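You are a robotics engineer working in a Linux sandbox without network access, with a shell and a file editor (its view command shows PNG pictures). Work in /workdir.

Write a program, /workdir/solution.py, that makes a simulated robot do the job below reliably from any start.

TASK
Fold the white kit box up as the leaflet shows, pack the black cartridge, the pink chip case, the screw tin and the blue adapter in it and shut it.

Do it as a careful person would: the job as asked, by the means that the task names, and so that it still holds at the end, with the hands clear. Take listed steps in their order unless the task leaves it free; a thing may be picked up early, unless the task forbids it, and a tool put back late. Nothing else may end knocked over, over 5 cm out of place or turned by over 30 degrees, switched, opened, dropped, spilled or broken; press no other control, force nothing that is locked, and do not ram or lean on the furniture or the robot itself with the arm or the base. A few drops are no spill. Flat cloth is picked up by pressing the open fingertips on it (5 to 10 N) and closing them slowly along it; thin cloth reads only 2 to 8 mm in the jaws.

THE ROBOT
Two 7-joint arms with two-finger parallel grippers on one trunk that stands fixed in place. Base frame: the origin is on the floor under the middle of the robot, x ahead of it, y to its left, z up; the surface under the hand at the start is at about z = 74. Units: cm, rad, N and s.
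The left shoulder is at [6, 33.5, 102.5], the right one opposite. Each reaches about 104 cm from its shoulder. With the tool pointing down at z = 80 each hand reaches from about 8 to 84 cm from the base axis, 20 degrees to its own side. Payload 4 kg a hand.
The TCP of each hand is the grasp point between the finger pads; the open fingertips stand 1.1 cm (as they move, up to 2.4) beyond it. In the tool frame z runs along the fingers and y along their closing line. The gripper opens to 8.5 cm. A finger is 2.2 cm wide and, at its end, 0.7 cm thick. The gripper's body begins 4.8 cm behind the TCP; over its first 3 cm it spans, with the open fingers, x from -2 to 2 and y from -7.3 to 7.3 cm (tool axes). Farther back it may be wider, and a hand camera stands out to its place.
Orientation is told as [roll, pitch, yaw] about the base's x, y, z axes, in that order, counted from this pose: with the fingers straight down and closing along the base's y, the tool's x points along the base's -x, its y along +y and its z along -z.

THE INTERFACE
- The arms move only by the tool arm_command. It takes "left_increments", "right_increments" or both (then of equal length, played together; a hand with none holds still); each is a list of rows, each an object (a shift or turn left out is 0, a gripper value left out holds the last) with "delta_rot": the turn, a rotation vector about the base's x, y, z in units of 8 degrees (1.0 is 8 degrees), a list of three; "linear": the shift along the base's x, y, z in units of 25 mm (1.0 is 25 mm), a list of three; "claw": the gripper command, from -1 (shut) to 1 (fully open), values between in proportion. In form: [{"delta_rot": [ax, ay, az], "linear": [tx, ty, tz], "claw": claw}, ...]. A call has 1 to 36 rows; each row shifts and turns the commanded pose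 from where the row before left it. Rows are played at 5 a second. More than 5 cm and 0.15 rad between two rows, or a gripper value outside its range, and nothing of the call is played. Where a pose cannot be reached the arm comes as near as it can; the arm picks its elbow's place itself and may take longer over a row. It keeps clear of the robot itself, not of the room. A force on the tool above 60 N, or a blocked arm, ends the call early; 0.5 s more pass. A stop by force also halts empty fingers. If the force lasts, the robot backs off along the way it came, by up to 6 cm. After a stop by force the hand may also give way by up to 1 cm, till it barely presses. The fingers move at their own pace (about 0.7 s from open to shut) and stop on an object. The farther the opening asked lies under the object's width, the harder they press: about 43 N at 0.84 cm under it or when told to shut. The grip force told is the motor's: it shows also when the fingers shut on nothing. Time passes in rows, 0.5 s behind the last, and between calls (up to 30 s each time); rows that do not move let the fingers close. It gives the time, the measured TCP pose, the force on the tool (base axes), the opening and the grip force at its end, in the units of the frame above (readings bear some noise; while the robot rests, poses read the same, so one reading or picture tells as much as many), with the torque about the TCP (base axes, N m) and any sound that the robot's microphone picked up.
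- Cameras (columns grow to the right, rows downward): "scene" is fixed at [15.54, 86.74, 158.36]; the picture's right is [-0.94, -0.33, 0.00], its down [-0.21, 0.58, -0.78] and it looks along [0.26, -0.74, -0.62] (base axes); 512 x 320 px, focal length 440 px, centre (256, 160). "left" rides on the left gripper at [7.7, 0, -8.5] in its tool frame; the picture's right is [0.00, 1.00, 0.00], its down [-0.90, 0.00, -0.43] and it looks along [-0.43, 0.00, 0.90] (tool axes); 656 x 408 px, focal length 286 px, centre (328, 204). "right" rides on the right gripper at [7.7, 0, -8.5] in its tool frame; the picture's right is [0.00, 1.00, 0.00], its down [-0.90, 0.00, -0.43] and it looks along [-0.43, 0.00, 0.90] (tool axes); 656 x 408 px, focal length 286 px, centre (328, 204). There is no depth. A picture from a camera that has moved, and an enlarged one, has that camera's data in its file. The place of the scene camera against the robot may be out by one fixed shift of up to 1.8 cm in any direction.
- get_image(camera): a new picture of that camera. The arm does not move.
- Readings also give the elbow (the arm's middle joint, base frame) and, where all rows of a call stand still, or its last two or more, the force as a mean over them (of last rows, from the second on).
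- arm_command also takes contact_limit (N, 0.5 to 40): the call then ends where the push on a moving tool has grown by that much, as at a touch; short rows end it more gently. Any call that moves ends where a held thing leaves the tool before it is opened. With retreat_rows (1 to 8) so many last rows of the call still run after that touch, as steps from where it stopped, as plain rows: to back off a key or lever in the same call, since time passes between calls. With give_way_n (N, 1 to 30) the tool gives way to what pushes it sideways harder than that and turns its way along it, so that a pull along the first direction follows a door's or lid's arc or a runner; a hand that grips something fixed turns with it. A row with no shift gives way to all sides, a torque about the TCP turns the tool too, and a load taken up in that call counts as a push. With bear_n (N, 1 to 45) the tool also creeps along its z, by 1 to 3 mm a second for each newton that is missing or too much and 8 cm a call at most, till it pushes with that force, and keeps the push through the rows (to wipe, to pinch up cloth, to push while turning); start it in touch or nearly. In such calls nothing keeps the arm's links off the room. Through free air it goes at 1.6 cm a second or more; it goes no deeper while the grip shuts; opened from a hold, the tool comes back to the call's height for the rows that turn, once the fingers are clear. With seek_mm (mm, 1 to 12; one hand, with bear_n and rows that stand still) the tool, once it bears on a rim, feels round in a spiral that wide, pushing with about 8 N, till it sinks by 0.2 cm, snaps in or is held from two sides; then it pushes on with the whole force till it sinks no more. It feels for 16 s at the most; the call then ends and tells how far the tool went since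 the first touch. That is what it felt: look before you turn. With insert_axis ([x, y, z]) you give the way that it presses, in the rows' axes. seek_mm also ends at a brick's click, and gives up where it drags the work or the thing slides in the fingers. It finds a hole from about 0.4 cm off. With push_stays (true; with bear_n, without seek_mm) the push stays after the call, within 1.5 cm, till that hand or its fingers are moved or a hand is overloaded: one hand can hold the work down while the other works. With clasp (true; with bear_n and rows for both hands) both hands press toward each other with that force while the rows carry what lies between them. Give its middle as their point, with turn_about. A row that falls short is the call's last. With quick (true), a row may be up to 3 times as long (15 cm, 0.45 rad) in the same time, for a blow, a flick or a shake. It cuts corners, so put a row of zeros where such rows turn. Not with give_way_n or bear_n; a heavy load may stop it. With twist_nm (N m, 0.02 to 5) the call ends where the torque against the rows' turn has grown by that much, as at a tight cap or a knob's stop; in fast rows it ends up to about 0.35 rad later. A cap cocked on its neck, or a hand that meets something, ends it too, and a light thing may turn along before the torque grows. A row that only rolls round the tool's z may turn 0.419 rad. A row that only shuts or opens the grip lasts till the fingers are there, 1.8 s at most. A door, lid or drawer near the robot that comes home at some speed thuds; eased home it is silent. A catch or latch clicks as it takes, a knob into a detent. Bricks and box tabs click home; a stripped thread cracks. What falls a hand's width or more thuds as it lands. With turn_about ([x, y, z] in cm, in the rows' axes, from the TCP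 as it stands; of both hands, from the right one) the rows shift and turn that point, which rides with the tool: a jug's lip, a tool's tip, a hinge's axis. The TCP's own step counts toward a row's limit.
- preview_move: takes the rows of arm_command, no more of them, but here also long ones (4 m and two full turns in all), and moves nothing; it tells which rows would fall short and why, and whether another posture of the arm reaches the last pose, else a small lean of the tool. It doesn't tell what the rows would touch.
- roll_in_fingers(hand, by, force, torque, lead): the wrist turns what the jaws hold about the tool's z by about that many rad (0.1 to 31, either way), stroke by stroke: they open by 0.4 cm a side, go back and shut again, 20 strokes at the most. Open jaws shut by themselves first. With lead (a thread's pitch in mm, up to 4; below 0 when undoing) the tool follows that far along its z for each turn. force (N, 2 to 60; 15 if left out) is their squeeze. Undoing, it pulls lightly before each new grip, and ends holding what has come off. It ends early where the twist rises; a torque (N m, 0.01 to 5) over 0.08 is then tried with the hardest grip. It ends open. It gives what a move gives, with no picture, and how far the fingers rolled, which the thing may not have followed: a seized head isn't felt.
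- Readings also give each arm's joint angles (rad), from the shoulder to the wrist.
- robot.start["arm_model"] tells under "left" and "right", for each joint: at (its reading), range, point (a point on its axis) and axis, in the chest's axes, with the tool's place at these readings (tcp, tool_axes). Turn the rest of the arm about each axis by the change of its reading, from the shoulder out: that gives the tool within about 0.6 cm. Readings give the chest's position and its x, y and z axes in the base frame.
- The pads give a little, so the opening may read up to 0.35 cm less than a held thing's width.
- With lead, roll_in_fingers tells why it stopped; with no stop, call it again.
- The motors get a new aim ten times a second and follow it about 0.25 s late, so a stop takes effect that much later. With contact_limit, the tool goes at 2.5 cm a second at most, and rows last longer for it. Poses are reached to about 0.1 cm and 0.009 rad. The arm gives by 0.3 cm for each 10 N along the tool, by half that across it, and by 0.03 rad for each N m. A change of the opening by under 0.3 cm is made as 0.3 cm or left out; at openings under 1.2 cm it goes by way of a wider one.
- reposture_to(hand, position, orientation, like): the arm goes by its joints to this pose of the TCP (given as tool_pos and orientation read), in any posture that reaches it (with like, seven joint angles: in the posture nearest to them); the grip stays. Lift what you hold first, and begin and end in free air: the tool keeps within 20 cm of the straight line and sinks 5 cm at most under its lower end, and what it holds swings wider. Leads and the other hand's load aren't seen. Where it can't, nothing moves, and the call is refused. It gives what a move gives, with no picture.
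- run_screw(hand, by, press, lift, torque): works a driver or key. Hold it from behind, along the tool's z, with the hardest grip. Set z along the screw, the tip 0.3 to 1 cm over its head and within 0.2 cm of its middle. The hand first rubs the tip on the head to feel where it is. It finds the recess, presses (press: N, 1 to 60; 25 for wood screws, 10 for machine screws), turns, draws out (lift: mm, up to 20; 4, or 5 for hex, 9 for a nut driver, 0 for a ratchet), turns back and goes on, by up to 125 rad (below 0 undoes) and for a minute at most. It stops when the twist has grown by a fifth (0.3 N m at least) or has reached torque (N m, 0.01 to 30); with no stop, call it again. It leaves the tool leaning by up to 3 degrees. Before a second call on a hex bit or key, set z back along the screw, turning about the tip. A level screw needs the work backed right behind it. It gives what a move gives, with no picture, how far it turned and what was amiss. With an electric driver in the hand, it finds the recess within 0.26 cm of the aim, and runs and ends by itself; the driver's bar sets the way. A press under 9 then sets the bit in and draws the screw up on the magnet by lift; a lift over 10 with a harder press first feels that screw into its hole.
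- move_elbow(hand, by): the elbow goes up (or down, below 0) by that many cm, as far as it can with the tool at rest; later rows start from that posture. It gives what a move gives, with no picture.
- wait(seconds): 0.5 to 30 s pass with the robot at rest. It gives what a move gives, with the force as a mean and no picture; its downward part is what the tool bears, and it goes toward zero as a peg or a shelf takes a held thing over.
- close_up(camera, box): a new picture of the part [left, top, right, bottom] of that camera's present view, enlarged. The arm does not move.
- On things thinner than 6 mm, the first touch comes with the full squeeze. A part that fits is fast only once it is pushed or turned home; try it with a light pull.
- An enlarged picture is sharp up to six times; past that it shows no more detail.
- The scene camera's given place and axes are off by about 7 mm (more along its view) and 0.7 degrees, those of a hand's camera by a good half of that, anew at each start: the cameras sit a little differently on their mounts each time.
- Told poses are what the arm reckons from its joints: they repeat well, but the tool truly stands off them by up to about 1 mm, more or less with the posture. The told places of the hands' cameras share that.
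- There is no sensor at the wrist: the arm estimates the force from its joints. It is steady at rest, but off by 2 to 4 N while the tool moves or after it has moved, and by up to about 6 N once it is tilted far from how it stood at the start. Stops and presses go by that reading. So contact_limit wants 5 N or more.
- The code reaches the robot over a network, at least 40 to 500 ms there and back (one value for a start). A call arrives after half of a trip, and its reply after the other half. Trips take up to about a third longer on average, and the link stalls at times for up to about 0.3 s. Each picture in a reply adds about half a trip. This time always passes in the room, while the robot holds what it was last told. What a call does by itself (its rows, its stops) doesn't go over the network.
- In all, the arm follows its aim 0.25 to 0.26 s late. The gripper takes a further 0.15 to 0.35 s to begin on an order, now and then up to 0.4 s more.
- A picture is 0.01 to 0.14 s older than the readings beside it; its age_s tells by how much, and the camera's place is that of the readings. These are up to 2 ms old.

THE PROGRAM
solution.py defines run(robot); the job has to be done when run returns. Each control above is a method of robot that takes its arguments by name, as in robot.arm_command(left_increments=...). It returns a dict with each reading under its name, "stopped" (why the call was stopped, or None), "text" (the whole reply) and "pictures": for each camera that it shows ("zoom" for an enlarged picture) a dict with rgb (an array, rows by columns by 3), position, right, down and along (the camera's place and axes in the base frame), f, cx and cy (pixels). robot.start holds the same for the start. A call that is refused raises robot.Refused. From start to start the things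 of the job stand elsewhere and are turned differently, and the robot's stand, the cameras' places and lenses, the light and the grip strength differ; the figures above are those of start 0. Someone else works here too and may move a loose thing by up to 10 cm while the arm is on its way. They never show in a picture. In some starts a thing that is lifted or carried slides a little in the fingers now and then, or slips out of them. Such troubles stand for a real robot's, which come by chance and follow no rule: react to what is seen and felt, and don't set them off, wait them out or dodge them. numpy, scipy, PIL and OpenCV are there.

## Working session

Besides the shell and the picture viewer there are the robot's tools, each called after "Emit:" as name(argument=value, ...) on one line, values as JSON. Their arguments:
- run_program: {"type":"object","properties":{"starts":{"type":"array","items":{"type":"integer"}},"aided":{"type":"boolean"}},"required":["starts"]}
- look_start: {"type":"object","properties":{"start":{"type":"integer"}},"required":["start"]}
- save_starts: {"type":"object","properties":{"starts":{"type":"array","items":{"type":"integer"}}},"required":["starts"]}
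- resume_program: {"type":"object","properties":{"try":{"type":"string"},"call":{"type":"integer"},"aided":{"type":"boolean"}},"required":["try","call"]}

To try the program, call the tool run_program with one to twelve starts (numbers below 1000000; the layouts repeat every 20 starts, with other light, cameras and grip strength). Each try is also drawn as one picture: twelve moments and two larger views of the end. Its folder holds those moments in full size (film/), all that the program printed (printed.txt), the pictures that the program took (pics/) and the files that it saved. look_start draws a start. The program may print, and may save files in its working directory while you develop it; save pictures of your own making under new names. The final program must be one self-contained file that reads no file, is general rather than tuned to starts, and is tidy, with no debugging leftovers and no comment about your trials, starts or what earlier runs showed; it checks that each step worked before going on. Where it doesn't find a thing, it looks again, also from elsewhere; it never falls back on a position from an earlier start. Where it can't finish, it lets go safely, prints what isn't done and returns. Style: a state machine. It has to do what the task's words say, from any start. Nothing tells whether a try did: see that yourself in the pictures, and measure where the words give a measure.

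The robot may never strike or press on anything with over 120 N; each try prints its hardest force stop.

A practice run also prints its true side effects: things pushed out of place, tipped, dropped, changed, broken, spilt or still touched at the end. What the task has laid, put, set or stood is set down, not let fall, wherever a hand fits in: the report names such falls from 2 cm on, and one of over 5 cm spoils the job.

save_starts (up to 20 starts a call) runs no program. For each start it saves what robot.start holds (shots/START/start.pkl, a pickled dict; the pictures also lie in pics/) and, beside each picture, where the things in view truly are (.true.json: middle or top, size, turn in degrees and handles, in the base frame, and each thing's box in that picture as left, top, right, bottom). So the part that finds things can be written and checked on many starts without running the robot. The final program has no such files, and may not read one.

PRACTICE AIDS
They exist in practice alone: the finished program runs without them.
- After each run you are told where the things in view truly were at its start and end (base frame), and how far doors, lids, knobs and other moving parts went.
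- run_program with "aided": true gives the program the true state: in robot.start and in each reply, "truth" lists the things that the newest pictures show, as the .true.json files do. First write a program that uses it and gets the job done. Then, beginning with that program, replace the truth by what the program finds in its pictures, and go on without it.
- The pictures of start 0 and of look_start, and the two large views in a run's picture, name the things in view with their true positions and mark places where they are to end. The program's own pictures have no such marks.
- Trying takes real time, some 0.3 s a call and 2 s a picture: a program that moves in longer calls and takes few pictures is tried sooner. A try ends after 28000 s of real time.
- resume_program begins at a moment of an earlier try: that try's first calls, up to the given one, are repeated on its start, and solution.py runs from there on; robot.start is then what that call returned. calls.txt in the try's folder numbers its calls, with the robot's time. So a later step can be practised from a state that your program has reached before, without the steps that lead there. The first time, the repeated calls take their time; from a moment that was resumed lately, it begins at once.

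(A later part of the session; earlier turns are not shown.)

Emit:
run_program(starts=[64,71,72,73,74,75,76,77,78,79], aided=true)

```text
start 64: the program ran to its end; ended at 755 s after 368 calls; force stops 0; side effects: none; picture: runs/081_start64/film.png
truly, at the start (base frame, cm): white kit box middle [44.4, 4.5, 74.1], turned -88.0 degrees; black cartridge middle [71.3, 33.9, 74.9], turned 173.0 degrees; white kit box inside top [44.6, 4.5, 74.3], turned -88.0 degrees; pink chip case middle [64.7, 25.0, 75.0], turned -37.0 degrees; screw tin middle [61.4, -12.4, 75.0], turned -100.0 degrees; blue adapter middle [40.3, -19.2, 74.8], turned -72.0 degrees; white kit box left side middle [44.1, 15.3, 74.1], turned to 0.0 degrees (shut 90.0, open 0.0); white kit box left back ear middle [53.6, 15.6, 74.1], turned to 0.0 degrees (shut 90.0, open 0.0); white kit box left front ear middle [34.3, 15.0, 74.1], turned to -0.0 degrees (shut 90.0, open 0.0); white kit box left lid wing middle [63.0, 15.0, 74.1], turned to 0.0 degrees (shut 90.0, open 0.0); white kit box right side middle [44.8, -6.3, 74.1], turned to 0.0 degrees (shut 90.0, open 0.0); white kit box back wall middle [54.0, 4.9, 74.1], turned to -0.0 degrees (shut 90.0, open 0.0); white kit box right front ear middle [35.0, -6.6, 74.1], turned to -0.0 degrees (shut 90.0, open 0.0); white kit box right back ear middle [54.3, -5.9, 74.1], turned to 0.0 degrees (shut 90.0, open 0.0); fire button middle [37.5, -29.5, 75.4], turned -90.0 degrees; joystick cover middle [49.5, -33.0, 76.3], turned -88.0 degrees
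truly, at the end (base frame, cm): white kit box inside top [38.6, 2.8, 74.3], turned -68.0 degrees; white kit box wall top middle [31.8, 0.1, 78.5], turned to 86.6 degrees (shut 90.0, open 0.0); white kit box inner wall middle [32.2, 0.2, 76.4], turned to 92.4 degrees (shut 90.0, open 0.0); white kit box front wall middle [31.5, 0.0, 76.3], turned to 89.3 degrees (shut 90.0, open 0.0); white kit box lid flap middle [32.5, 0.4, 76.2], turned to 87.9 degrees (shut 90.0, open 0.0); white kit box lid middle [38.9, 2.9, 78.2], turned to 92.2 degrees (shut 90.0, open 0.0); white kit box back wall middle [45.3, 5.5, 76.3], turned to 89.9 degrees (shut 90.0, open 0.0); white kit box right lid wing middle [41.7, -4.6, 76.6], turned to 95.0 degrees (shut 90.0, open 0.0); white kit box left lid wing middle [35.7, 10.4, 76.6], turned to 93.4 degrees (shut 90.0, open 0.0); white kit box right side middle [41.6, -5.3, 76.3], turned to 89.3 degrees (shut 90.0, open 0.0); white kit box left side middle [35.2, 10.8, 76.3], turned to 89.3 degrees (shut 90.0, open 0.0); leaflet middle [86.4, 3.8, 87.3], turned -96.0 degrees; fire button middle [37.5, -29.5, 75.4], turned -90.0 degrees; joystick cover middle [49.5, -33.0, 76.3], turned -88.0 degrees
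truly, parts that move: white kit box left side turns from 90 (shut) to 0 (open) degrees: 0 at the start, -0.1 to 146.6 on the way, 89.3 at the end; white kit box left back ear turns from 90 (shut) to 0 (open) degrees: 0 at the start, -27.9 to 145.1 on the way, 89.5 at the end; white kit box left front ear turns from 90 (shut) to 0 (open) degrees: -0 at the start, -27.9 to 147.2 on the way, 89.5 at the end; white kit box left lid wing turns from 90 (shut) to 0 (open) degrees: 0 at the start, -0.3 to 162.7 on the way, 93.4 at the end; white kit box right side turns from 90 (shut) to 0 (open) degrees: 0 at the start, 0 to 145.6 on the way, 89.3 at the end; white kit box back wall turns from 90 (shut) to 0 (open) degrees: -0 at the start, -0.1 to 90.6 on the way, 89.9 at the end; white kit box right front ear turns from 90 (shut) to 0 (open) degrees: -0 at the start, -26.4 to 147.2 on the way, 89.5 at the end; white kit box right back ear turns from 90 (shut) to 0 (open) degrees: 0 at the start, -26.4 to 144.2 on the way, 89.5 at the end
The box is folded, packed and shut.
calls 368 clock 754.9

start 71: the program ran to its end; ended at 783 s after 385 calls; force stops 0; side effects: none; picture: runs/081_start71/film.png
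truly, at the start (base frame, cm): white kit box middle [41.9, -1.6, 74.1], turned -90.0 degrees; black cartridge middle [61.0, 20.5, 74.9], turned -152.0 degrees; white kit box inside top [42.0, -1.6, 74.3], turned -90.0 degrees; pink chip case middle [37.5, 18.4, 75.0], turned 159.0 degrees; screw tin middle [25.6, -18.6, 75.0], turned 112.0 degrees; blue adapter middle [39.5, -20.8, 74.8], turned 168.0 degrees; white kit box left back ear middle [51.4, 9.1, 74.1], turned to 0.0 degrees (shut 90.0, open 0.0); white kit box right back ear middle [51.3, -12.5, 74.1], turned to 0.0 degrees (shut 90.0, open 0.0); white kit box left lid wing middle [60.8, 8.1, 74.1], turned to 0.0 degrees (shut 90.0, open 0.0); white kit box left side middle [41.9, 9.2, 74.1], turned to 0.0 degrees (shut 90.0, open 0.0); white kit box right side middle [41.8, -12.5, 74.1], turned to 0.0 degrees (shut 90.0, open 0.0); white kit box right lid wing middle [60.7, -11.6, 74.1], turned to 0.0 degrees (shut 90.0, open 0.0); joystick cover middle [44.5, -38.0, 76.3], turned -88.0 degrees; white kit box back wall middle [51.4, -1.7, 74.1], turned to -0.0 degrees (shut 90.0, open 0.0); white kit box lid middle [60.5, -1.8, 74.1], turned to 0.0 degrees (shut 90.0, open 0.0); white kit box left front ear middle [32.2, 9.2, 74.1], turned to -0.0 degrees (shut 90.0, open 0.0)
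truly, at the end (base frame, cm): white kit box inside top [35.9, -1.4, 74.3], turned -113.0 degrees; white kit box wall top middle [29.2, 1.4, 78.5], turned to 87.2 degrees (shut 90.0, open 0.0); white kit box front wall middle [28.9, 1.5, 76.3], turned to 89.3 degrees (shut 90.0, open 0.0); white kit box inner wall middle [29.6, 1.2, 76.4], turned to 91.8 degrees (shut 90.0, open 0.0); white kit box lid middle [36.2, -1.5, 78.2], turned to 92.3 degrees (shut 90.0, open 0.0); white kit box lid flap middle [29.9, 1.1, 76.2], turned to 87.8 degrees (shut 90.0, open 0.0); white kit box back wall middle [42.6, -4.2, 76.3], turned to 90.0 degrees (shut 90.0, open 0.0); white kit box right lid wing middle [32.9, -8.9, 76.5], turned to 93.3 degrees (shut 90.0, open 0.0); white kit box left lid wing middle [39.1, 6.0, 76.5], turned to 93.0 degrees (shut 90.0, open 0.0); white kit box right side middle [32.4, -9.4, 76.3], turned to 89.3 degrees (shut 90.0, open 0.0); white kit box left side middle [39.1, 6.7, 76.3], turned to 89.3 degrees (shut 90.0, open 0.0); leaflet middle [82.9, -0.8, 87.3], turned -91.0 degrees; joystick cover middle [44.5, -38.0, 76.3], turned -88.0 degrees; fire button middle [32.5, -34.5, 75.4], turned -90.0 degrees; fire button middle [32.5, -40.9, 75.4], turned -90.0 degrees
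truly, parts that move: white kit box left back ear turns from 90 (shut) to 0 (open) degrees: 0 at the start, -24.5 to 145.4 on the way, 89.5 at the end; white kit box right back ear turns from 90 (shut) to 0 (open) degrees: 0 at the start, -27.9 to 148.6 on the way, 89.5 at the end; white kit box left lid wing turns from 90 (shut) to 0 (open) degrees: 0 at the start, 0 to 162 on the way, 93 at the end; white kit box left side turns from 90 (shut) to 0 (open) degrees: 0 at the start, -0.1 to 144.9 on the way, 89.3 at the end; white kit box right side turns from 90 (shut) to 0 (open) degrees: 0 at the start, 0 to 146.6 on the way, 89.3 at the end; white kit box right lid wing turns from 90 (shut) to 0 (open) degrees: 0 at the start, 0 to 163.6 on the way, 93.3 at the end; white kit box back wall turns from 90 (shut) to 0 (open) degrees: -0 at the start, -0.1 to 90.6 on the way, 90 at the end; white kit box lid turns from 90 (shut) to 0 (open) degrees: 0 at the start, 0 to 92.3 on the way, 92.3 at the end
The box is folded, packed and shut.
calls 385 clock 782.8

start 72: the program ran to its end; ended at 871 s after 396 calls; force stops 0; side effects: none; picture: runs/081_start72/film.png
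truly, at the start (base frame, cm): white kit box middle [45.1, 3.5, 74.2], turned 9.0 degrees; black cartridge middle [68.0, 25.1, 74.9], turned 120.0 degrees; white kit box inside top [45.1, 3.6, 74.3], turned 9.0 degrees; pink chip case middle [60.6, 10.4, 75.0], turned 120.0 degrees; screw tin middle [64.7, -28.9, 75.0], turned 20.0 degrees; blue adapter middle [62.9, -13.9, 74.8], turned -59.0 degrees; white kit box inner wall middle [47.4, -10.9, 74.2], turned to 0.0 degrees (shut 90.0, open 0.0); white kit box wall top middle [47.0, -8.4, 74.2], turned to 0.0 degrees (shut 90.0, open 0.0); white kit box front wall middle [46.7, -6.0, 74.2], turned to -0.0 degrees (shut 90.0, open 0.0); white kit box left front ear middle [36.0, -7.9, 74.2], turned to -0.0 degrees (shut 90.0, open 0.0); white kit box back wall middle [43.6, 12.9, 74.2], turned to -0.1 degrees (shut 90.0, open 0.0); white kit box lid middle [42.2, 21.9, 74.1], turned to 0.1 degrees (shut 90.0, open 0.0); white kit box right front ear middle [57.3, -4.5, 74.2], turned to -0.0 degrees (shut 90.0, open 0.0); white kit box left lid wing middle [32.4, 20.6, 74.1], turned to 0.0 degrees (shut 90.0, open 0.0); white kit box left back ear middle [33.0, 11.1, 74.2], turned to 0.0 degrees (shut 90.0, open 0.0); white kit box right lid wing middle [51.8, 23.7, 74.1], turned to 0.0 degrees (shut 90.0, open 0.0)
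truly, at the end (base frame, cm): white kit box inside top [42.8, -0.6, 74.3], turned -59.0 degrees; white kit box wall top middle [36.5, -4.3, 78.5], turned to 82.5 degrees (shut 90.0, open 0.0); white kit box inner wall middle [36.8, -4.1, 76.4], turned to 96.4 degrees (shut 90.0, open 0.0); white kit box front wall middle [36.2, -4.4, 76.3], turned to 89.4 degrees (shut 90.0, open 0.0); white kit box lid flap middle [37.1, -3.9, 76.3], turned to 88.2 degrees (shut 90.0, open 0.0); white kit box lid middle [43.1, -0.4, 78.2], turned to 92.0 degrees (shut 90.0, open 0.0); white kit box back wall middle [49.0, 3.1, 76.3], turned to 89.9 degrees (shut 90.0, open 0.0); white kit box left lid wing middle [38.8, 6.4, 76.6], turned to 95.6 degrees (shut 90.0, open 0.0); white kit box right lid wing middle [47.0, -7.5, 76.6], turned to 95.4 degrees (shut 90.0, open 0.0); white kit box left side middle [38.2, 6.8, 76.3], turned to 89.3 degrees (shut 90.0, open 0.0); white kit box right side middle [47.0, -8.2, 76.3], turned to 89.3 degrees (shut 90.0, open 0.0); leaflet middle [84.0, 2.6, 87.3], turned -92.0 degrees; nylon spacer middle [56.1, 46.7, 74.7], turned -90.0 degrees
truly, parts that move: white kit box inner wall turns from 90 (shut) to 0 (open) degrees: 0 at the start, -0.5 to 108 on the way, 96.4 at the end; white kit box wall top turns from 90 (shut) to 0 (open) degrees: 0 at the start, 0 to 97.8 on the way, 82.5 at the end; white kit box front wall turns from 90 (shut) to 0 (open) degrees: -0 at the start, -0.1 to 90.6 on the way, 89.4 at the end; white kit box left front ear turns from 90 (shut) to 0 (open) degrees: -0 at the start, -21.6 to 145.5 on the way, 89.5 at the end; white kit box back wall turns from 90 (shut) to 0 (open) degrees: -0.1 at the start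, -0.1 to 90.6 on the way, 89.9 at the end; white kit box lid turns from 90 (shut) to 0 (open) degrees: 0.1 at the start, -0.1 to 92 on the way, 92 at the end; white kit box right front ear turns from 90 (shut) to 0 (open) degrees: -0 at the start, -16.7 to 145.3 on the way, 89.5 at the end; white kit box left lid wing turns from 90 (shut) to 0 (open) degrees: 0 at the start, 0 to 167 on the way, 95.6 at the end
The box is folded, packed and shut.
calls 396 clock 870.7

start 73: the program ran to its end; ended at 838 s after 376 calls; force stops 1, the hardest at 60 N; side effects: none; picture: runs/081_start73/film.png
truly, at the start (base frame, cm): white kit box middle [49.2, -6.2, 74.2], turned -99.0 degrees; black cartridge middle [55.7, 14.3, 74.9], turned 17.0 degrees; white kit box inside top [49.4, -6.2, 74.3], turned -99.0 degrees; pink chip case middle [72.9, 12.9, 75.0], turned -172.0 degrees; screw tin middle [36.5, -34.1, 75.0], turned 98.0 degrees; blue adapter middle [48.4, -27.1, 74.8], turned -58.0 degrees; white kit box left side middle [51.0, 4.5, 74.2], turned to -0.0 degrees (shut 90.0, open 0.0); white kit box left front ear middle [41.4, 6.1, 74.2], turned to -0.0 degrees (shut 90.0, open 0.0); white kit box left back ear middle [60.4, 2.9, 74.2], turned to 0.0 degrees (shut 90.0, open 0.0); white kit box right side middle [47.5, -16.8, 74.2], turned to -0.0 degrees (shut 90.0, open 0.0); white kit box right back ear middle [56.8, -18.4, 74.2], turned to 0.0 degrees (shut 90.0, open 0.0); white kit box right front ear middle [37.8, -15.2, 74.2], turned to -0.0 degrees (shut 90.0, open 0.0); white kit box left lid wing middle [69.5, 0.4, 74.1], turned to 0.0 degrees (shut 90.0, open 0.0); white kit box right lid wing middle [66.3, -19.0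, 74.1], turned to 0.0 degrees (shut 90.0, open 0.0); white kit box front wall middle [39.8, -4.6, 74.2], turned to -0.0 degrees (shut 90.0, open 0.0); white kit box back wall middle [58.7, -7.7, 74.2], turned to -0.1 degrees (shut 90.0, open 0.0)
truly, at the end (base frame, cm): white kit box inside top [44.2, -1.7, 74.3], turned -120.0 degrees; white kit box wall top middle [37.9, 2.0, 78.5], turned to 81.7 degrees (shut 90.0, open 0.0); white kit box inner wall middle [38.2, 1.8, 76.4], turned to 97.3 degrees (shut 90.0, open 0.0); white kit box front wall middle [37.6, 2.1, 76.3], turned to 89.4 degrees (shut 90.0, open 0.0); white kit box lid flap middle [38.5, 1.6, 76.3], turned to 88.3 degrees (shut 90.0, open 0.0); white kit box lid middle [44.5, -1.8, 78.2], turned to 91.9 degrees (shut 90.0, open 0.0); white kit box back wall middle [50.5, -5.3, 76.3], turned to 90.0 degrees (shut 90.0, open 0.0); white kit box right lid wing middle [40.2, -8.8, 76.6], turned to 92.1 degrees (shut 90.0, open 0.0); white kit box right side middle [39.7, -9.1, 76.3], turned to 89.2 degrees (shut 90.0, open 0.0); white kit box left lid wing middle [48.3, 5.2, 76.6], turned to 95.8 degrees (shut 90.0, open 0.0); white kit box left side middle [48.4, 5.9, 76.3], turned to 89.2 degrees (shut 90.0, open 0.0); leaflet middle [89.3, -8.7, 87.3], turned -85.0 degrees; joystick cover middle [49.5, -48.0, 76.3], turned -88.0 degrees
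truly, parts that move: white kit box left side turns from 90 (shut) to 0 (open) degrees: -0 at the start, -0 to 145.4 on the way, 89.2 at the end; white kit box left front ear turns from 90 (shut) to 0 (open) degrees: -0 at the start, -25.9 to 144.6 on the way, 89.5 at the end; white kit box left back ear turns from 90 (shut) to 0 (open) degrees: 0 at the start, -25.9 to 143 on the way, 89.5 at the end; white kit box right side turns from 90 (shut) to 0 (open) degrees: -0 at the start, -0 to 146.5 on the way, 89.2 at the end; white kit box right back ear turns from 90 (shut) to 0 (open) degrees: 0 at the start, -27.9 to 146.4 on the way, 89.5 at the end; white kit box right front ear turns from 90 (shut) to 0 (open) degrees: -0 at the start, -27.9 to 149.2 on the way, 89.5 at the end; white kit box left lid wing turns from 90 (shut) to 0 (open) degrees: 0 at the start, 0 to 163.5 on the way, 95.8 at the end; white kit box right lid wing turns from 90 (shut) to 0 (open) degrees: 0 at the start, -0.1 to 160.2 on the way, 92.1 at the end
roll the front wall: a move was stopped (stopped in row 5 (right hand): the force on the tool passed its limit at 60 N (the readings are from after the stop); the commanded pose is now the measured one)
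The box is folded, packed and shut.
calls 376 clock 837.6

start 74: the program ran to its end; ended at 991 s after 419 calls; force stops 0; side effects: none; picture: runs/081_start74/film.png
truly, at the start (base frame, cm): white kit box middle [51.9, -6.9, 74.1], turned -73.0 degrees; black cartridge middle [68.3, 19.9, 74.9], turned 141.0 degrees; white kit box inside top [52.1, -6.9, 74.3], turned -73.0 degrees; pink chip case middle [42.7, 12.7, 75.0], turned -37.0 degrees; screw tin middle [65.4, -38.7, 75.0], turned 109.0 degrees; blue adapter middle [57.7, -29.5, 74.8], turned -96.0 degrees; white kit box right side middle [55.2, -17.2, 74.1], turned to 0.0 degrees (shut 90.0, open 0.0); joystick cover middle [54.5, -48.0, 76.3], turned -88.0 degrees; white kit box right front ear middle [45.8, -20.1, 74.1], turned to -0.0 degrees (shut 90.0, open 0.0); fire button middle [42.5, -44.5, 75.4], turned -90.0 degrees; white kit box right back ear middle [64.2, -14.3, 74.1], turned to 0.0 degrees (shut 90.0, open 0.0); fire button middle [42.5, -50.9, 75.4], turned -90.0 degrees; white kit box front wall middle [42.8, -9.8, 74.1], turned to -0.0 degrees (shut 90.0, open 0.0); white kit box wall top middle [40.4, -10.5, 74.1], turned to -0.0 degrees (shut 90.0, open 0.0); white kit box inner wall middle [38.1, -11.3, 74.1], turned to 0.0 degrees (shut 90.0, open 0.0); white kit box left side middle [48.7, 3.4, 74.1], turned to 0.0 degrees (shut 90.0, open 0.0)
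truly, at the end (base frame, cm): white kit box inside top [50.0, -10.2, 74.3], turned -42.0 degrees; white kit box wall top middle [45.1, -15.5, 78.5], turned to 84.3 degrees (shut 90.0, open 0.0); white kit box inner wall middle [45.3, -15.2, 76.4], turned to 94.7 degrees (shut 90.0, open 0.0); white kit box front wall middle [44.9, -15.8, 76.3], turned to 89.3 degrees (shut 90.0, open 0.0); white kit box lid middle [50.2, -9.9, 78.2], turned to 92.2 degrees (shut 90.0, open 0.0); white kit box lid flap middle [45.6, -15.0, 76.2], turned to 88.0 degrees (shut 90.0, open 0.0); white kit box back wall middle [54.9, -4.8, 76.3], turned to 90.0 degrees (shut 90.0, open 0.0); white kit box left lid wing middle [44.1, -4.6, 76.6], turned to 93.9 degrees (shut 90.0, open 0.0); white kit box right lid wing middle [56.0, -15.5, 76.6], turned to 94.1 degrees (shut 90.0, open 0.0); white kit box left side middle [43.5, -4.4, 76.3], turned to 89.3 degrees (shut 90.0, open 0.0); white kit box right side middle [56.3, -16.1, 76.3], turned to 89.3 degrees (shut 90.0, open 0.0); leaflet middle [93.6, -3.7, 87.3], turned -80.0 degrees; joystick cover middle [54.5, -48.0, 76.3], turned -88.0 degrees
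truly, parts that move: white kit box right side turns from 90 (shut) to 0 (open) degrees: 0 at the start, 0 to 143.4 on the way, 89.3 at the end; white kit box right front ear turns from 90 (shut) to 0 (open) degrees: -0 at the start, -20.4 to 146.8 on the way, 89.5 at the end; white kit box right back ear turns from 90 (shut) to 0 (open) degrees: 0 at the start, -20.4 to 146.6 on the way, 89.5 at the end; white kit box front wall turns from 90 (shut) to 0 (open) degrees: -0 at the start, -0.1 to 90.7 on the way, 89.3 at the end; white kit box wall top turns from 90 (shut) to 0 (open) degrees: -0 at the start, -0 to 98.5 on the way, 84.3 at the end; white kit box inner wall turns from 90 (shut) to 0 (open) degrees: 0 at the start, 0 to 107.5 on the way, 94.7 at the end; white kit box left side turns from 90 (shut) to 0 (open) degrees: 0 at the start, 0 to 145.4 on the way, 89.3 at the end; white kit box left front ear turns from 90 (shut) to 0 (open) degrees: -0 at the start, -25.7 to 141.7 on the way, 89.5 at the end
The box is folded, packed and shut.
calls 419 clock 989.7

start 75: the program ran to its end; ended at 983 s after 423 calls; force stops 0; side effects: none; picture: runs/081_start75/film.png
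truly, at the start (base frame, cm): white kit box middle [41.4, -2.5, 74.1], turned -65.0 degrees; black cartridge middle [56.7, 21.7, 74.9], turned 87.0 degrees; white kit box inside top [41.6, -2.5, 74.3], turned -65.0 degrees; pink chip case middle [45.4, 21.3, 75.0], turned 178.0 degrees; screw tin middle [41.1, -25.1, 75.0], turned -144.0 degrees; blue adapter middle [57.4, -20.8, 74.8], turned -18.0 degrees; white kit box left lid wing middle [54.5, 14.3, 74.1], turned to 0.0 degrees (shut 90.0, open 0.0); white kit box left back ear middle [45.5, 11.2, 74.1], turned to 0.0 degrees (shut 90.0, open 0.0); white kit box lid middle [58.3, 5.2, 74.1], turned to 0.0 degrees (shut 90.0, open 0.0); white kit box right side middle [45.9, -12.4, 74.1], turned to 0.0 degrees (shut 90.0, open 0.0); white kit box back wall middle [50.1, 1.5, 74.1], turned to -0.0 degrees (shut 90.0, open 0.0); white kit box right front ear middle [37.0, -16.4, 74.1], turned to -0.0 degrees (shut 90.0, open 0.0); white kit box lid flap middle [66.2, 8.8, 74.1], turned to 0.0 degrees (shut 90.0, open 0.0); white kit box left side middle [36.9, 7.3, 74.1], turned to 0.0 degrees (shut 90.0, open 0.0); white kit box right back ear middle [54.6, -8.4, 74.1], turned to 0.0 degrees (shut 90.0, open 0.0); white kit box front wall middle [32.7, -6.5, 74.1], turned to -0.0 degrees (shut 90.0, open 0.0)
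truly, at the end (base frame, cm): white kit box inside top [44.2, -0.2, 74.3], turned -60.0 degrees; white kit box wall top middle [38.0, -3.9, 78.5], turned to 86.6 degrees (shut 90.0, open 0.0); white kit box front wall middle [37.7, -4.0, 76.3], turned to 89.3 degrees (shut 90.0, open 0.0); white kit box inner wall middle [38.3, -3.7, 76.4], turned to 92.5 degrees (shut 90.0, open 0.0); white kit box lid flap middle [38.6, -3.5, 76.2], turned to 88.0 degrees (shut 90.0, open 0.0); white kit box lid middle [44.5, 0.0, 78.2], turned to 92.1 degrees (shut 90.0, open 0.0); white kit box back wall middle [50.5, 3.4, 76.3], turned to 89.9 degrees (shut 90.0, open 0.0); white kit box right lid wing middle [48.4, -7.2, 76.6], turned to 92.6 degrees (shut 90.0, open 0.0); white kit box left lid wing middle [40.2, 6.9, 76.6], turned to 91.8 degrees (shut 90.0, open 0.0); white kit box right side middle [48.5, -7.8, 76.3], turned to 89.3 degrees (shut 90.0, open 0.0); white kit box left side middle [39.7, 7.2, 76.3], turned to 89.3 degrees (shut 90.0, open 0.0); leaflet middle [90.8, -9.8, 87.3], turned -87.0 degrees; fire button middle [37.5, -39.5, 75.4], turned -90.0 degrees; joystick cover middle [49.5, -43.0, 76.3], turned -88.0 degrees
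truly, parts that move: white kit box left lid wing turns from 90 (shut) to 0 (open) degrees: 0 at the start, -1.3 to 160.8 on the way, 91.8 at the end; white kit box left back ear turns from 90 (shut) to 0 (open) degrees: 0 at the start, -28.7 to 144.7 on the way, 89.5 at the end; white kit box lid turns from 90 (shut) to 0 (open) degrees: 0 at the start, -0.1 to 92.1 on the way, 92.1 at the end; white kit box right side turns from 90 (shut) to 0 (open) degrees: 0 at the start, 0 to 145.2 on the way, 89.3 at the end; white kit box back wall turns from 90 (shut) to 0 (open) degrees: -0 at the start, -0.1 to 90.6 on the way, 89.9 at the end; white kit box right front ear turns from 90 (shut) to 0 (open) degrees: -0 at the start, -25.3 to 145.4 on the way, 89.5 at the end; white kit box lid flap turns from 90 (shut) to 0 (open) degrees: 0 at the start, 0 to 102.4 on the way, 88 at the end; white kit box left side turns from 90 (shut) to 0 (open) degrees: 0 at the start, 0 to 146.9 on the way, 89.3 at the end
The box is folded, packed and shut.
calls 423 clock 981.8

start 76: the program ran to its end; ended at 1022 s after 406 calls; force stops 0; side effects: none; picture: runs/081_start76/film.png
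truly, at the start (base frame, cm): white kit box middle [48.2, -5.9, 74.1], turned -106.0 degrees; black cartridge middle [34.2, 12.6, 74.9], turned 40.0 degrees; white kit box inside top [48.3, -6.0, 74.3], turned -106.0 degrees; pink chip case middle [53.1, 27.0, 75.0], turned 174.0 degrees; screw tin middle [42.8, -27.0, 75.0], turned -26.0 degrees; blue adapter middle [58.9, -31.3, 74.8], turned 12.0 degrees; white kit box right back ear middle [54.3, -19.0, 74.1], turned to 0.0 degrees (shut 90.0, open 0.0); white kit box right side middle [45.1, -16.3, 74.1], turned to 0.0 degrees (shut 90.0, open 0.0); white kit box left side middle [51.2, 4.5, 74.1], turned to 0.0 degrees (shut 90.0, open 0.0); white kit box left front ear middle [41.8, 7.2, 74.1], turned to -0.0 degrees (shut 90.0, open 0.0); joystick cover middle [49.5, -43.0, 76.3], turned -88.0 degrees; white kit box right lid wing middle [63.5, -20.7, 74.1], turned to 0.0 degrees (shut 90.0, open 0.0); white kit box left back ear middle [60.3, 1.8, 74.1], turned to 0.0 degrees (shut 90.0, open 0.0); fire button middle [37.5, -39.5, 75.4], turned -90.0 degrees; white kit box right front ear middle [35.7, -13.5, 74.1], turned to -0.0 degrees (shut 90.0, open 0.0); white kit box back wall middle [57.4, -8.6, 74.1], turned to -0.0 degrees (shut 90.0, open 0.0)
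truly, at the end (base frame, cm): white kit box inside top [43.1, -2.2, 74.3], turned -121.0 degrees; white kit box wall top middle [36.8, 1.5, 78.5], turned to 86.7 degrees (shut 90.0, open 0.0); white kit box inner wall middle [37.2, 1.3, 76.4], turned to 92.4 degrees (shut 90.0, open 0.0); white kit box front wall middle [36.5, 1.7, 76.3], turned to 89.3 degrees (shut 90.0, open 0.0); white kit box lid middle [43.4, -2.4, 78.2], turned to 91.8 degrees (shut 90.0, open 0.0); white kit box lid flap middle [37.5, 1.1, 76.3], turned to 88.4 degrees (shut 90.0, open 0.0); white kit box back wall middle [49.3, -5.9, 76.3], turned to 90.0 degrees (shut 90.0, open 0.0); white kit box right lid wing middle [39.0, -9.2, 76.6], turned to 93.3 degrees (shut 90.0, open 0.0); white kit box left lid wing middle [47.2, 4.6, 76.6], turned to 97.2 degrees (shut 90.0, open 0.0); white kit box right side middle [38.5, -9.6, 76.3], turned to 89.2 degrees (shut 90.0, open 0.0); white kit box left side middle [47.4, 5.4, 76.3], turned to 89.2 degrees (shut 90.0, open 0.0); leaflet middle [88.2, 5.8, 87.3], turned -90.0 degrees; joystick cover middle [49.5, -43.0, 76.3], turned -88.0 degrees; fire button middle [37.5, -39.5, 75.4], turned -90.0 degrees
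truly, parts that move: white kit box right back ear turns from 90 (shut) to 0 (open) degrees: 0 at the start, -27.9 to 143.5 on the way, 89.5 at the end; white kit box right side turns from 90 (shut) to 0 (open) degrees: 0 at the start, -0.1 to 146.5 on the way, 89.2 at the end; white kit box left side turns from 90 (shut) to 0 (open) degrees: 0 at the start, 0 to 145.7 on the way, 89.2 at the end; white kit box left front ear turns from 90 (shut) to 0 (open) degrees: -0 at the start, -26.5 to 144.8 on the way, 89.5 at the end; white kit box right lid wing turns from 90 (shut) to 0 (open) degrees: 0 at the start, -0.2 to 161.4 on the way, 93.3 at the end; white kit box left back ear turns from 90 (shut) to 0 (open) degrees: 0 at the start, -26.5 to 143.7 on the way, 89.5 at the end; white kit box right front ear turns from 90 (shut) to 0 (open) degrees: -0 at the start, -27.9 to 146.6 on the way, 89.5 at the end; white kit box back wall turns from 90 (shut) to 0 (open) degrees: -0 at the start, -0.1 to 90.6 on the way, 90 at the end
pack a part: the blue adapter is no longer where it was
The box is folded, packed and shut.
calls 406 clock 1020.8

start 77: the program ran to its end; ended at 1278 s after 482 calls; force stops 1, the hardest at 60 N; side effects: none; picture: runs/081_start77/film.png
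truly, at the start (base frame, cm): white kit box middle [44.6, -3.1, 74.2], turned -75.0 degrees; black cartridge middle [54.9, 21.1, 74.9], turned 125.0 degrees; white kit box inside top [44.8, -3.0, 74.3], turned -75.0 degrees; pink chip case middle [64.3, 31.4, 75.0], turned -90.0 degrees; screw tin middle [52.9, -26.7, 75.0], turned -172.0 degrees; blue adapter middle [41.3, -27.3, 74.8], turned -38.0 degrees; white kit box right side middle [47.3, -13.5, 74.2], turned to -0.0 degrees (shut 90.0, open 0.0); white kit box left back ear middle [51.1, 9.8, 74.2], turned to 0.0 degrees (shut 90.0, open 0.0); white kit box left lid wing middle [60.5, 11.2, 74.1], turned to 0.0 degrees (shut 90.0, open 0.0); white kit box right front ear middle [37.9, -16.0, 74.2], turned to -0.0 degrees (shut 90.0, open 0.0); white kit box right back ear middle [56.5, -11.1, 74.2], turned to 0.0 degrees (shut 90.0, open 0.0); white kit box left side middle [41.9, 7.4, 74.2], turned to -0.0 degrees (shut 90.0, open 0.0); joystick cover middle [49.5, -43.0, 76.3], turned -88.0 degrees; fire button middle [37.5, -39.5, 75.4], turned -90.0 degrees; white kit box back wall middle [53.9, -0.7, 74.2], turned to -0.1 degrees (shut 90.0, open 0.0); white kit box lid middle [62.7, 1.6, 74.1], turned to 0.1 degrees (shut 90.0, open 0.0)
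truly, at the end (base frame, cm): white kit box middle [33.2, -14.0, 74.1], turned -123.0 degrees; black cartridge middle [32.9, -9.9, 75.2], turned 56.0 degrees; white kit box inside top [33.3, -14.1, 74.3], turned -123.0 degrees; pink chip case middle [39.8, -5.3, 75.0], turned 58.0 degrees; blue adapter middle [42.6, -29.1, 74.8], turned -30.0 degrees; white kit box lid flap middle [49.9, -24.8, 88.5], turned to 29.0 degrees (shut 90.0, open 0.0); white kit box right lid wing middle [40.9, -28.6, 82.5], turned to 93.1 degrees (shut 90.0, open 0.0); white kit box lid middle [46.2, -22.4, 81.3], turned to 30.5 degrees (shut 90.0, open 0.0); white kit box left lid wing middle [49.7, -15.1, 82.5], turned to 94.7 degrees (shut 90.0, open 0.0); white kit box right back ear middle [36.0, -23.3, 76.3], turned to 81.7 degrees (shut 90.0, open 0.0); white kit box back wall middle [41.1, -19.1, 75.0], turned to 22.4 degrees (shut 90.0, open 0.0); white kit box right side middle [28.4, -21.3, 76.3], turned to 89.0 degrees (shut 90.0, open 0.0); fire button middle [37.5, -39.5, 75.4], turned -90.0 degrees; white kit box left back ear middle [42.9, -12.8, 76.3], turned to 79.7 degrees (shut 90.0, open 0.0); joystick cover middle [49.5, -43.0, 76.3], turned -88.0 degrees; fire button middle [37.5, -45.9, 75.4], turned -90.0 degrees
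truly, parts that move: white kit box right side turns from 90 (shut) to 0 (open) degrees: -0 at the start, -0 to 145.8 on the way, 89 at the end; white kit box left back ear turns from 90 (shut) to 0 (open) degrees: 0 at the start, -27.9 to 143.2 on the way, 79.7 at the end; white kit box left lid wing turns from 90 (shut) to 0 (open) degrees: 0 at the start, -0.9 to 164.7 on the way, 94.7 at the end; white kit box right front ear turns from 90 (shut) to 0 (open) degrees: -0 at the start, -26.9 to 146.4 on the way, 89.5 at the end; white kit box right back ear turns from 90 (shut) to 0 (open) degrees: 0 at the start, -26.8 to 147 on the way, 81.7 at the end; white kit box left side turns from 90 (shut) to 0 (open) degrees: -0 at the start, -0 to 146.6 on the way, 88.9 at the end; white kit box back wall turns from 90 (shut) to 0 (open) degrees: -0.1 at the start, -0.1 to 90.6 on the way, 22.4 at the end; white kit box lid turns from 90 (shut) to 0 (open) degrees: 0.1 at the start, -0 to 80.5 on the way, 30.5 at the end
raise the lid: a move was stopped (stopped in row 3 (left hand): the force on the tool passed its limit at 60 N (the readings are from after the stop); the commanded pose is now the measured one)
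pack a part: the box is not seen where it should be
move a part aside: a hand met something on its way down
move a part aside: the blue adapter is not in sight
move a part aside: the blue adapter is not in sight
move a part aside: the blue adapter is not in sight
move a part aside: the blue adapter is not in sight
move a part aside: the blue adapter is not in sight
move a part aside: the blue adapter is not in sight
move a part aside: the blue adapter is not in sight
move a part aside: the blue adapter is not in sight
move a part aside: the blue adapter is not in sight
Not done: gave up at 'survey'. The next step would be to raise the lid; not packed: pink chip case, screw tin, blue adapter; the lid is not shut.
calls 482 clock 1278.4

start 78: the program ran to its end; ended at 982 s after 429 calls; force stops 0; side effects: none; picture: runs/081_start78/film.png
truly, at the start (base frame, cm): white kit box middle [49.4, -14.6, 74.1], turned -61.0 degrees; black cartridge middle [64.7, 15.4, 74.9], turned -32.0 degrees; white kit box inside top [49.6, -14.5, 74.3], turned -61.0 degrees; pink chip case middle [46.6, 8.3, 75.0], turned -166.0 degrees; screw tin middle [30.8, -29.8, 75.0], turned -123.0 degrees; blue adapter middle [56.8, -34.0, 74.8], turned 90.0 degrees; joystick cover middle [49.5, -48.0, 76.3], turned -88.0 degrees; white kit box right front ear middle [46.0, -28.7, 74.1], turned to -0.0 degrees (shut 90.0, open 0.0); fire button middle [37.5, -44.5, 75.4], turned -90.0 degrees; white kit box right side middle [54.6, -24.1, 74.1], turned to 0.0 degrees (shut 90.0, open 0.0); fire button middle [37.5, -50.9, 75.4], turned -90.0 degrees; white kit box front wall middle [41.0, -19.2, 74.1], turned to -0.0 degrees (shut 90.0, open 0.0); white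 kit box wall top middle [38.9, -20.4, 74.1], turned to -0.0 degrees (shut 90.0, open 0.0); white kit box inner wall middle [36.7, -21.5, 74.1], turned to 0.0 degrees (shut 90.0, open 0.0); white kit box right back ear middle [63.0, -19.5, 74.1], turned to 0.0 degrees (shut 90.0, open 0.0); joystick ball middle [35.5, -57.5, 75.6], turned -90.0 degrees
truly, at the end (base frame, cm): white kit box inside top [39.0, -13.8, 74.3], turned -93.0 degrees; white kit box wall top middle [31.7, -13.4, 78.5], turned to 87.2 degrees (shut 90.0, open 0.0); white kit box front wall middle [31.4, -13.4, 76.3], turned to 89.3 degrees (shut 90.0, open 0.0); white kit box inner wall middle [32.1, -13.5, 76.4], turned to 91.8 degrees (shut 90.0, open 0.0); white kit box lid flap middle [32.4, -13.5, 76.3], turned to 87.9 degrees (shut 90.0, open 0.0); white kit box lid middle [39.3, -13.9, 78.2], turned to 92.2 degrees (shut 90.0, open 0.0); white kit box back wall middle [46.2, -14.2, 76.3], turned to 89.7 degrees (shut 90.0, open 0.0); white kit box right lid wing middle [38.6, -21.8, 76.6], turned to 97.0 degrees (shut 90.0, open 0.0); white kit box left lid wing middle [39.5, -5.8, 76.6], turned to 93.7 degrees (shut 90.0, open 0.0); white kit box right side middle [38.3, -22.5, 76.3], turned to 89.3 degrees (shut 90.0, open 0.0); white kit box left side middle [39.3, -5.2, 76.3], turned to 89.3 degrees (shut 90.0, open 0.0); leaflet middle [87.9, -0.9, 87.3], turned -92.0 degrees; fire button middle [37.5, -44.5, 75.4], turned -90.0 degrees; joystick cover middle [49.5, -48.0, 76.3], turned -88.0 degrees; fire button middle [37.5, -50.9, 75.4], turned -90.0 degrees
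truly, parts that move: white kit box right front ear turns from 90 (shut) to 0 (open) degrees: -0 at the start, -26.8 to 143.2 on the way, 89.5 at the end; white kit box right side turns from 90 (shut) to 0 (open) degrees: 0 at the start, 0 to 145.8 on the way, 89.3 at the end; white kit box front wall turns from 90 (shut) to 0 (open) degrees: -0 at the start, -0.1 to 90.7 on the way, 89.3 at the end; white kit box wall top turns from 90 (shut) to 0 (open) degrees: -0 at the start, -0 to 98.8 on the way, 87.2 at the end; white kit box inner wall turns from 90 (shut) to 0 (open) degrees: 0 at the start, -0.2 to 104.8 on the way, 91.8 at the end; white kit box right back ear turns from 90 (shut) to 0 (open) degrees: 0 at the start, -26.8 to 145.9 on the way, 89.5 at the end; white kit box left front ear turns from 90 (shut) to 0 (open) degrees: -0 at the start, -27.9 to 143.3 on the way, 89.5 at the end; white kit box left side turns from 90 (shut) to 0 (open) degrees: 0 at the start, 0 to 146.5 on the way, 89.3 at the end
The box is folded, packed and shut.
calls 429 clock 980.7

start 79: the program ran to its end; ended at 880 s after 381 calls; force stops 0; side effects: none; picture: runs/081_start79/film.png
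truly, at the start (base frame, cm): white kit box middle [39.9, -13.1, 74.1], turned -98.0 degrees; black cartridge middle [59.0, 5.6, 74.9], turned -141.0 degrees; white kit box inside top [40.1, -13.1, 74.3], turned -98.0 degrees; pink chip case middle [50.0, 11.2, 75.0], turned 54.0 degrees; screw tin middle [32.8, -34.4, 75.0], turned 178.0 degrees; blue adapter middle [50.9, -36.3, 74.8], turned -17.0 degrees; joystick cover middle [44.5, -53.0, 76.3], turned -88.0 degrees; white kit box right back ear middle [47.8, -25.1, 74.1], turned to 0.0 degrees (shut 90.0, open 0.0); white kit box right lid wing middle [57.2, -25.5, 74.1], turned to 0.0 degrees (shut 90.0, open 0.0); white kit box left front ear middle [31.8, -1.0, 74.1], turned to -0.0 degrees (shut 90.0, open 0.0); white kit box left side middle [41.5, -2.4, 74.1], turned to 0.0 degrees (shut 90.0, open 0.0); white kit box right side middle [38.4, -23.8, 74.1], turned to 0.0 degrees (shut 90.0, open 0.0); fire button middle [32.5, -49.5, 75.4], turned -90.0 degrees; white kit box left back ear middle [50.9, -3.8, 74.1], turned to 0.0 degrees (shut 90.0, open 0.0); white kit box front wall middle [30.5, -11.7, 74.1], turned to -0.0 degrees (shut 90.0, open 0.0); white kit box wall top middle [28.0, -11.3, 74.1], turned to -0.0 degrees (shut 90.0, open 0.0)
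truly, at the end (base frame, cm): white kit box inside top [37.2, -9.0, 74.3], turned -118.0 degrees; white kit box wall top middle [30.7, -5.6, 78.5], turned to 86.2 degrees (shut 90.0, open 0.0); white kit box front wall middle [30.5, -5.5, 76.3], turned to 89.3 degrees (shut 90.0, open 0.0); white kit box inner wall middle [31.1, -5.8, 76.4], turned to 92.8 degrees (shut 90.0, open 0.0); white kit box lid flap middle [31.4, -5.9, 76.4], turned to 88.7 degrees (shut 90.0, open 0.0); white kit box lid middle [37.5, -9.1, 78.3], turned to 91.4 degrees (shut 90.0, open 0.0); white kit box back wall middle [43.6, -12.4, 76.3], turned to 89.9 degrees (shut 90.0, open 0.0); white kit box left lid wing middle [41.0, -1.8, 76.7], turned to 92.7 degrees (shut 90.0, open 0.0); white kit box right lid wing middle [33.5, -16.2, 76.7], turned to 94.7 degrees (shut 90.0, open 0.0); white kit box left side middle [41.1, -1.2, 76.3], turned to 89.2 degrees (shut 90.0, open 0.0); white kit box right side middle [33.0, -16.6, 76.3], turned to 89.2 degrees (shut 90.0, open 0.0); leaflet middle [81.6, -11.0, 87.3], turned -82.0 degrees; joystick cover middle [44.5, -53.0, 76.3], turned -88.0 degrees; fire button middle [32.5, -49.5, 75.4], turned -90.0 degrees
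truly, parts that move: white kit box right back ear turns from 90 (shut) to 0 (open) degrees: 0 at the start, -22.7 to 146.3 on the way, 89.5 at the end; white kit box right lid wing turns from 90 (shut) to 0 (open) degrees: 0 at the start, 0 to 165.3 on the way, 94.7 at the end; white kit box left front ear turns from 90 (shut) to 0 (open) degrees: -0 at the start, -27.9 to 149.5 on the way, 89.5 at the end; white kit box left side turns from 90 (shut) to 0 (open) degrees: 0 at the start, 0 to 146.5 on the way, 89.2 at the end; white kit box right side turns from 90 (shut) to 0 (open) degrees: 0 at the start, 0 to 144.3 on the way, 89.2 at the end; white kit box left back ear turns from 90 (shut) to 0 (open) degrees: 0 at the start, -27.9 to 145.5 on the way, 89.5 at the end; white kit box front wall turns from 90 (shut) to 0 (open) degrees: -0 at the start, -0.1 to 90.7 on the way, 89.3 at the end; white kit box wall top turns from 90 (shut) to 0 (open) degrees: -0 at the start, -0 to 98.4 on the way, 86.2 at the end
The box is folded, packed and shut.
calls 381 clock 879.3
```

```bash
cd /workdir; cp -r src /tmp/src081; grep -n '==\|!!' runs/081_start77/log.txt | head -40; awk '/== (lift|raise)/{f=1;print;next} /^==/{f=0} f' runs/081_start77/log.txt | cut -c1-150
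```

```text
1:== survey None #0 t=0
9:== fold a side left #14 t=21
27:== fold a side right #34 t=72
45:== fold ears right #54 t=115
61:== fold ears left #72 t=153
77:== roll the front wall None #90 t=194
115:== slide the box [ 41.4  -3.3 -27.5] #131 t=276
125:== lift the lid's edge None #142 t=311
144:== raise the lid None #163 t=349
161:!!  a move was stopped (stopped in row 3 (left hand): the force on the tool passed its limit at 60 N (the readings are from after the stop); the commanded pose is now the measured one)
162:== survey None #180 t=404
170:== fold a wing left #194 t=433
200:== fold a wing right #226 t=528
229:== pack a part black cartridge #257 t=604
248:== pack a part pink chip case #281 t=647
263:!!  the box is not seen where it should be
264:== survey pink chip case #300 t=687
275:== move a part aside blue adapter #317 t=719
278:!!  a hand met something on its way down
279:== survey blue adapter #319 t=749
287:== move a part aside blue adapter #333 t=776
291:!!  the blue adapter is not in sight
292:== survey blue adapter #337 t=808
300:== move a part aside blue adapter #351 t=834
304:!!  the blue adapter is not in sight
305:== survey blue adapter #355 t=862
313:== move a part aside blue adapter #369 t=889
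317:!!  the blue adapter is not in sight
318:== survey blue adapter #373 t=923
326:== move a part aside blue adapter #387 t=949
330:!!  the blue adapter is not in sight
331:== survey blue adapter #391 t=983
339:== move a part aside blue adapter #405 t=1009
343:!!  the blue adapter is not in sight
344:== survey blue adapter #409 t=1038
352:== move a part aside blue adapter #423 t=1065
356:!!  the blue adapter is not in sight
357:== survey blue adapter #427 t=1100
365:== move a part aside blue adapter #441 t=1126
369:!!  the blue adapter is not in sight
== lift the lid's edge None #142 t=311
#143 L[7.4 16.6 11.95|1 0 0|j7 141] R[28.1 -22.4 12.08|-0 -0 2|j7 -21] 
#144 L[15.9 0.0 12.01|0 1 1|j7 142] R[31.0 -0.0 12.01|-0 -1 0|j7 -39] 
   ~look #146 0.4s q0.81 box(41.4 -3.1 -27.3) sight sc,
#147 L[16.1 0.1 5.43|2 2 0] R[31.1 -0.1 5.04|-0 0 0] 
#148 L[16.0 0.0 1.36|1 -1 0] R[31.1 -0.1 1.08|-1 -0 1] 
#149 L[16.1 0.1 0.59|-4 1 18] R[31.1 -0.0 -0.01|-0 -1 6] 
   ~look #151 0.3s q0.80 box(41.4 -3.1 -27.4) sight 
#152 L[16.2 0.1 0.58|-6 2 24] R[30.6 0.0 0.09|2 -1 -0] 
#153 L[16.2 0.1 0.58|-6 2 24] R[30.6 0.0 0.05|1 -0 -0] 
#154 L[16.2 0.1 0.58|-6 2 24] R[30.7 0.0 -0.02|1 0 1] 
#155 L[16.4 0.0 0.59|-11 3 25] R[30.2 -0.0 0.17|13 2 -2]  fp=3
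#156 L[16.4 0.0 0.59|-5 2 23] R[30.6 0.1 -0.02|-1 -1 4]  fp=0
#157 L[16.8 -0.1 0.59|-11 3 25] R[30.2 0.0 0.01|19 3 2] 
#158 L[16.8 -0.1 0.57|-10 2 24] R[28.9 -0.1 2.77|11 -1 4]  fp=52
#159 L[16.8 -0.1 0.59|4 -1 20] R[31.3 0.0 -0.02|1 -1 3]  fp=25
#160 L[16.1 0.1 12.01|1 2 2|j7 119] R[31.3 0.0 12.01|0 -1 -0|j7 -39] 
#161 L[15.8 0.0 15.03|0 1 1|w8.51 0N|j7 143] R[31.0 -0.1 15.07|-2 -1 -0|w8.51 0N|j7 -39] 
   ~look #163 1.3s q0.74 box(41.2 -2.9 -27.8) fp=28/25 sight sc,bl,
== raise the lid None #163 t=349
#164 L[-7.9 0.1 11.96|-1 0 0|j7 109] R[31.0 -0.1 12.04|0 -0 0|j7 -40] 
   ~look #166 0.4s q0.81 box(41.3 -2.9 -27.6) sight sc,
#167 L[-7.7 0.1 9.58|0 1 1] R[31.0 -0.1 5.07|1 1 1] 
#168 L[-7.8 0.1 5.52|-0 2 1] R[31.1 -0.1 1.00|-1 1 0] 
#169 L[-7.4 0.0 4.35|-7 3 22] 
#170 R[29.0 -0.1 1.44|5 1 2]  fp=52
#171 R[13.4 -0.1 16.20|1 0 1|j7 -52]  L=75 fp=33
#172 R[12.8 -0.1 16.29|2 0 0|j7 -53]  L=77
#173 R[27.1 -0.1 9.21|-1 -2 1]  L=36 fp=30
#174 R[24.4 -0.1 5.41|0 3 1] 
#175 R[15.4 -0.1 11.84|3 1 1|j7 -41]  L=70
#176 R[13.6 -0.1 2.60|3 2 3]  B=6 L=72
#177 R[13.1 -0.1 0.66|14 3 3]  B=10 L=80
#178 R[12.4 -0.2 2.12|16 0 7]  bl=83 br=84 B=32 L=57
#179 R[8.7 -0.2 3.53|8 -1 -3]  bl=90 br=90 B=91 L=42 box(41.4 -3.1 0.4 y-28 t2)
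#180 R[9.1 -0.3 3.07|1 2 0]  B=81 box(41.2 -2.9 0.2 y-27)   ! ['stopped in row 3 (left hand): the force on the tool passed its limit at 60 N (the read
!!  a move was stopped (stopped in row 3 (left hand): the force on the tool passed its limit at 60 N (the readings are from after the stop); the comma
```

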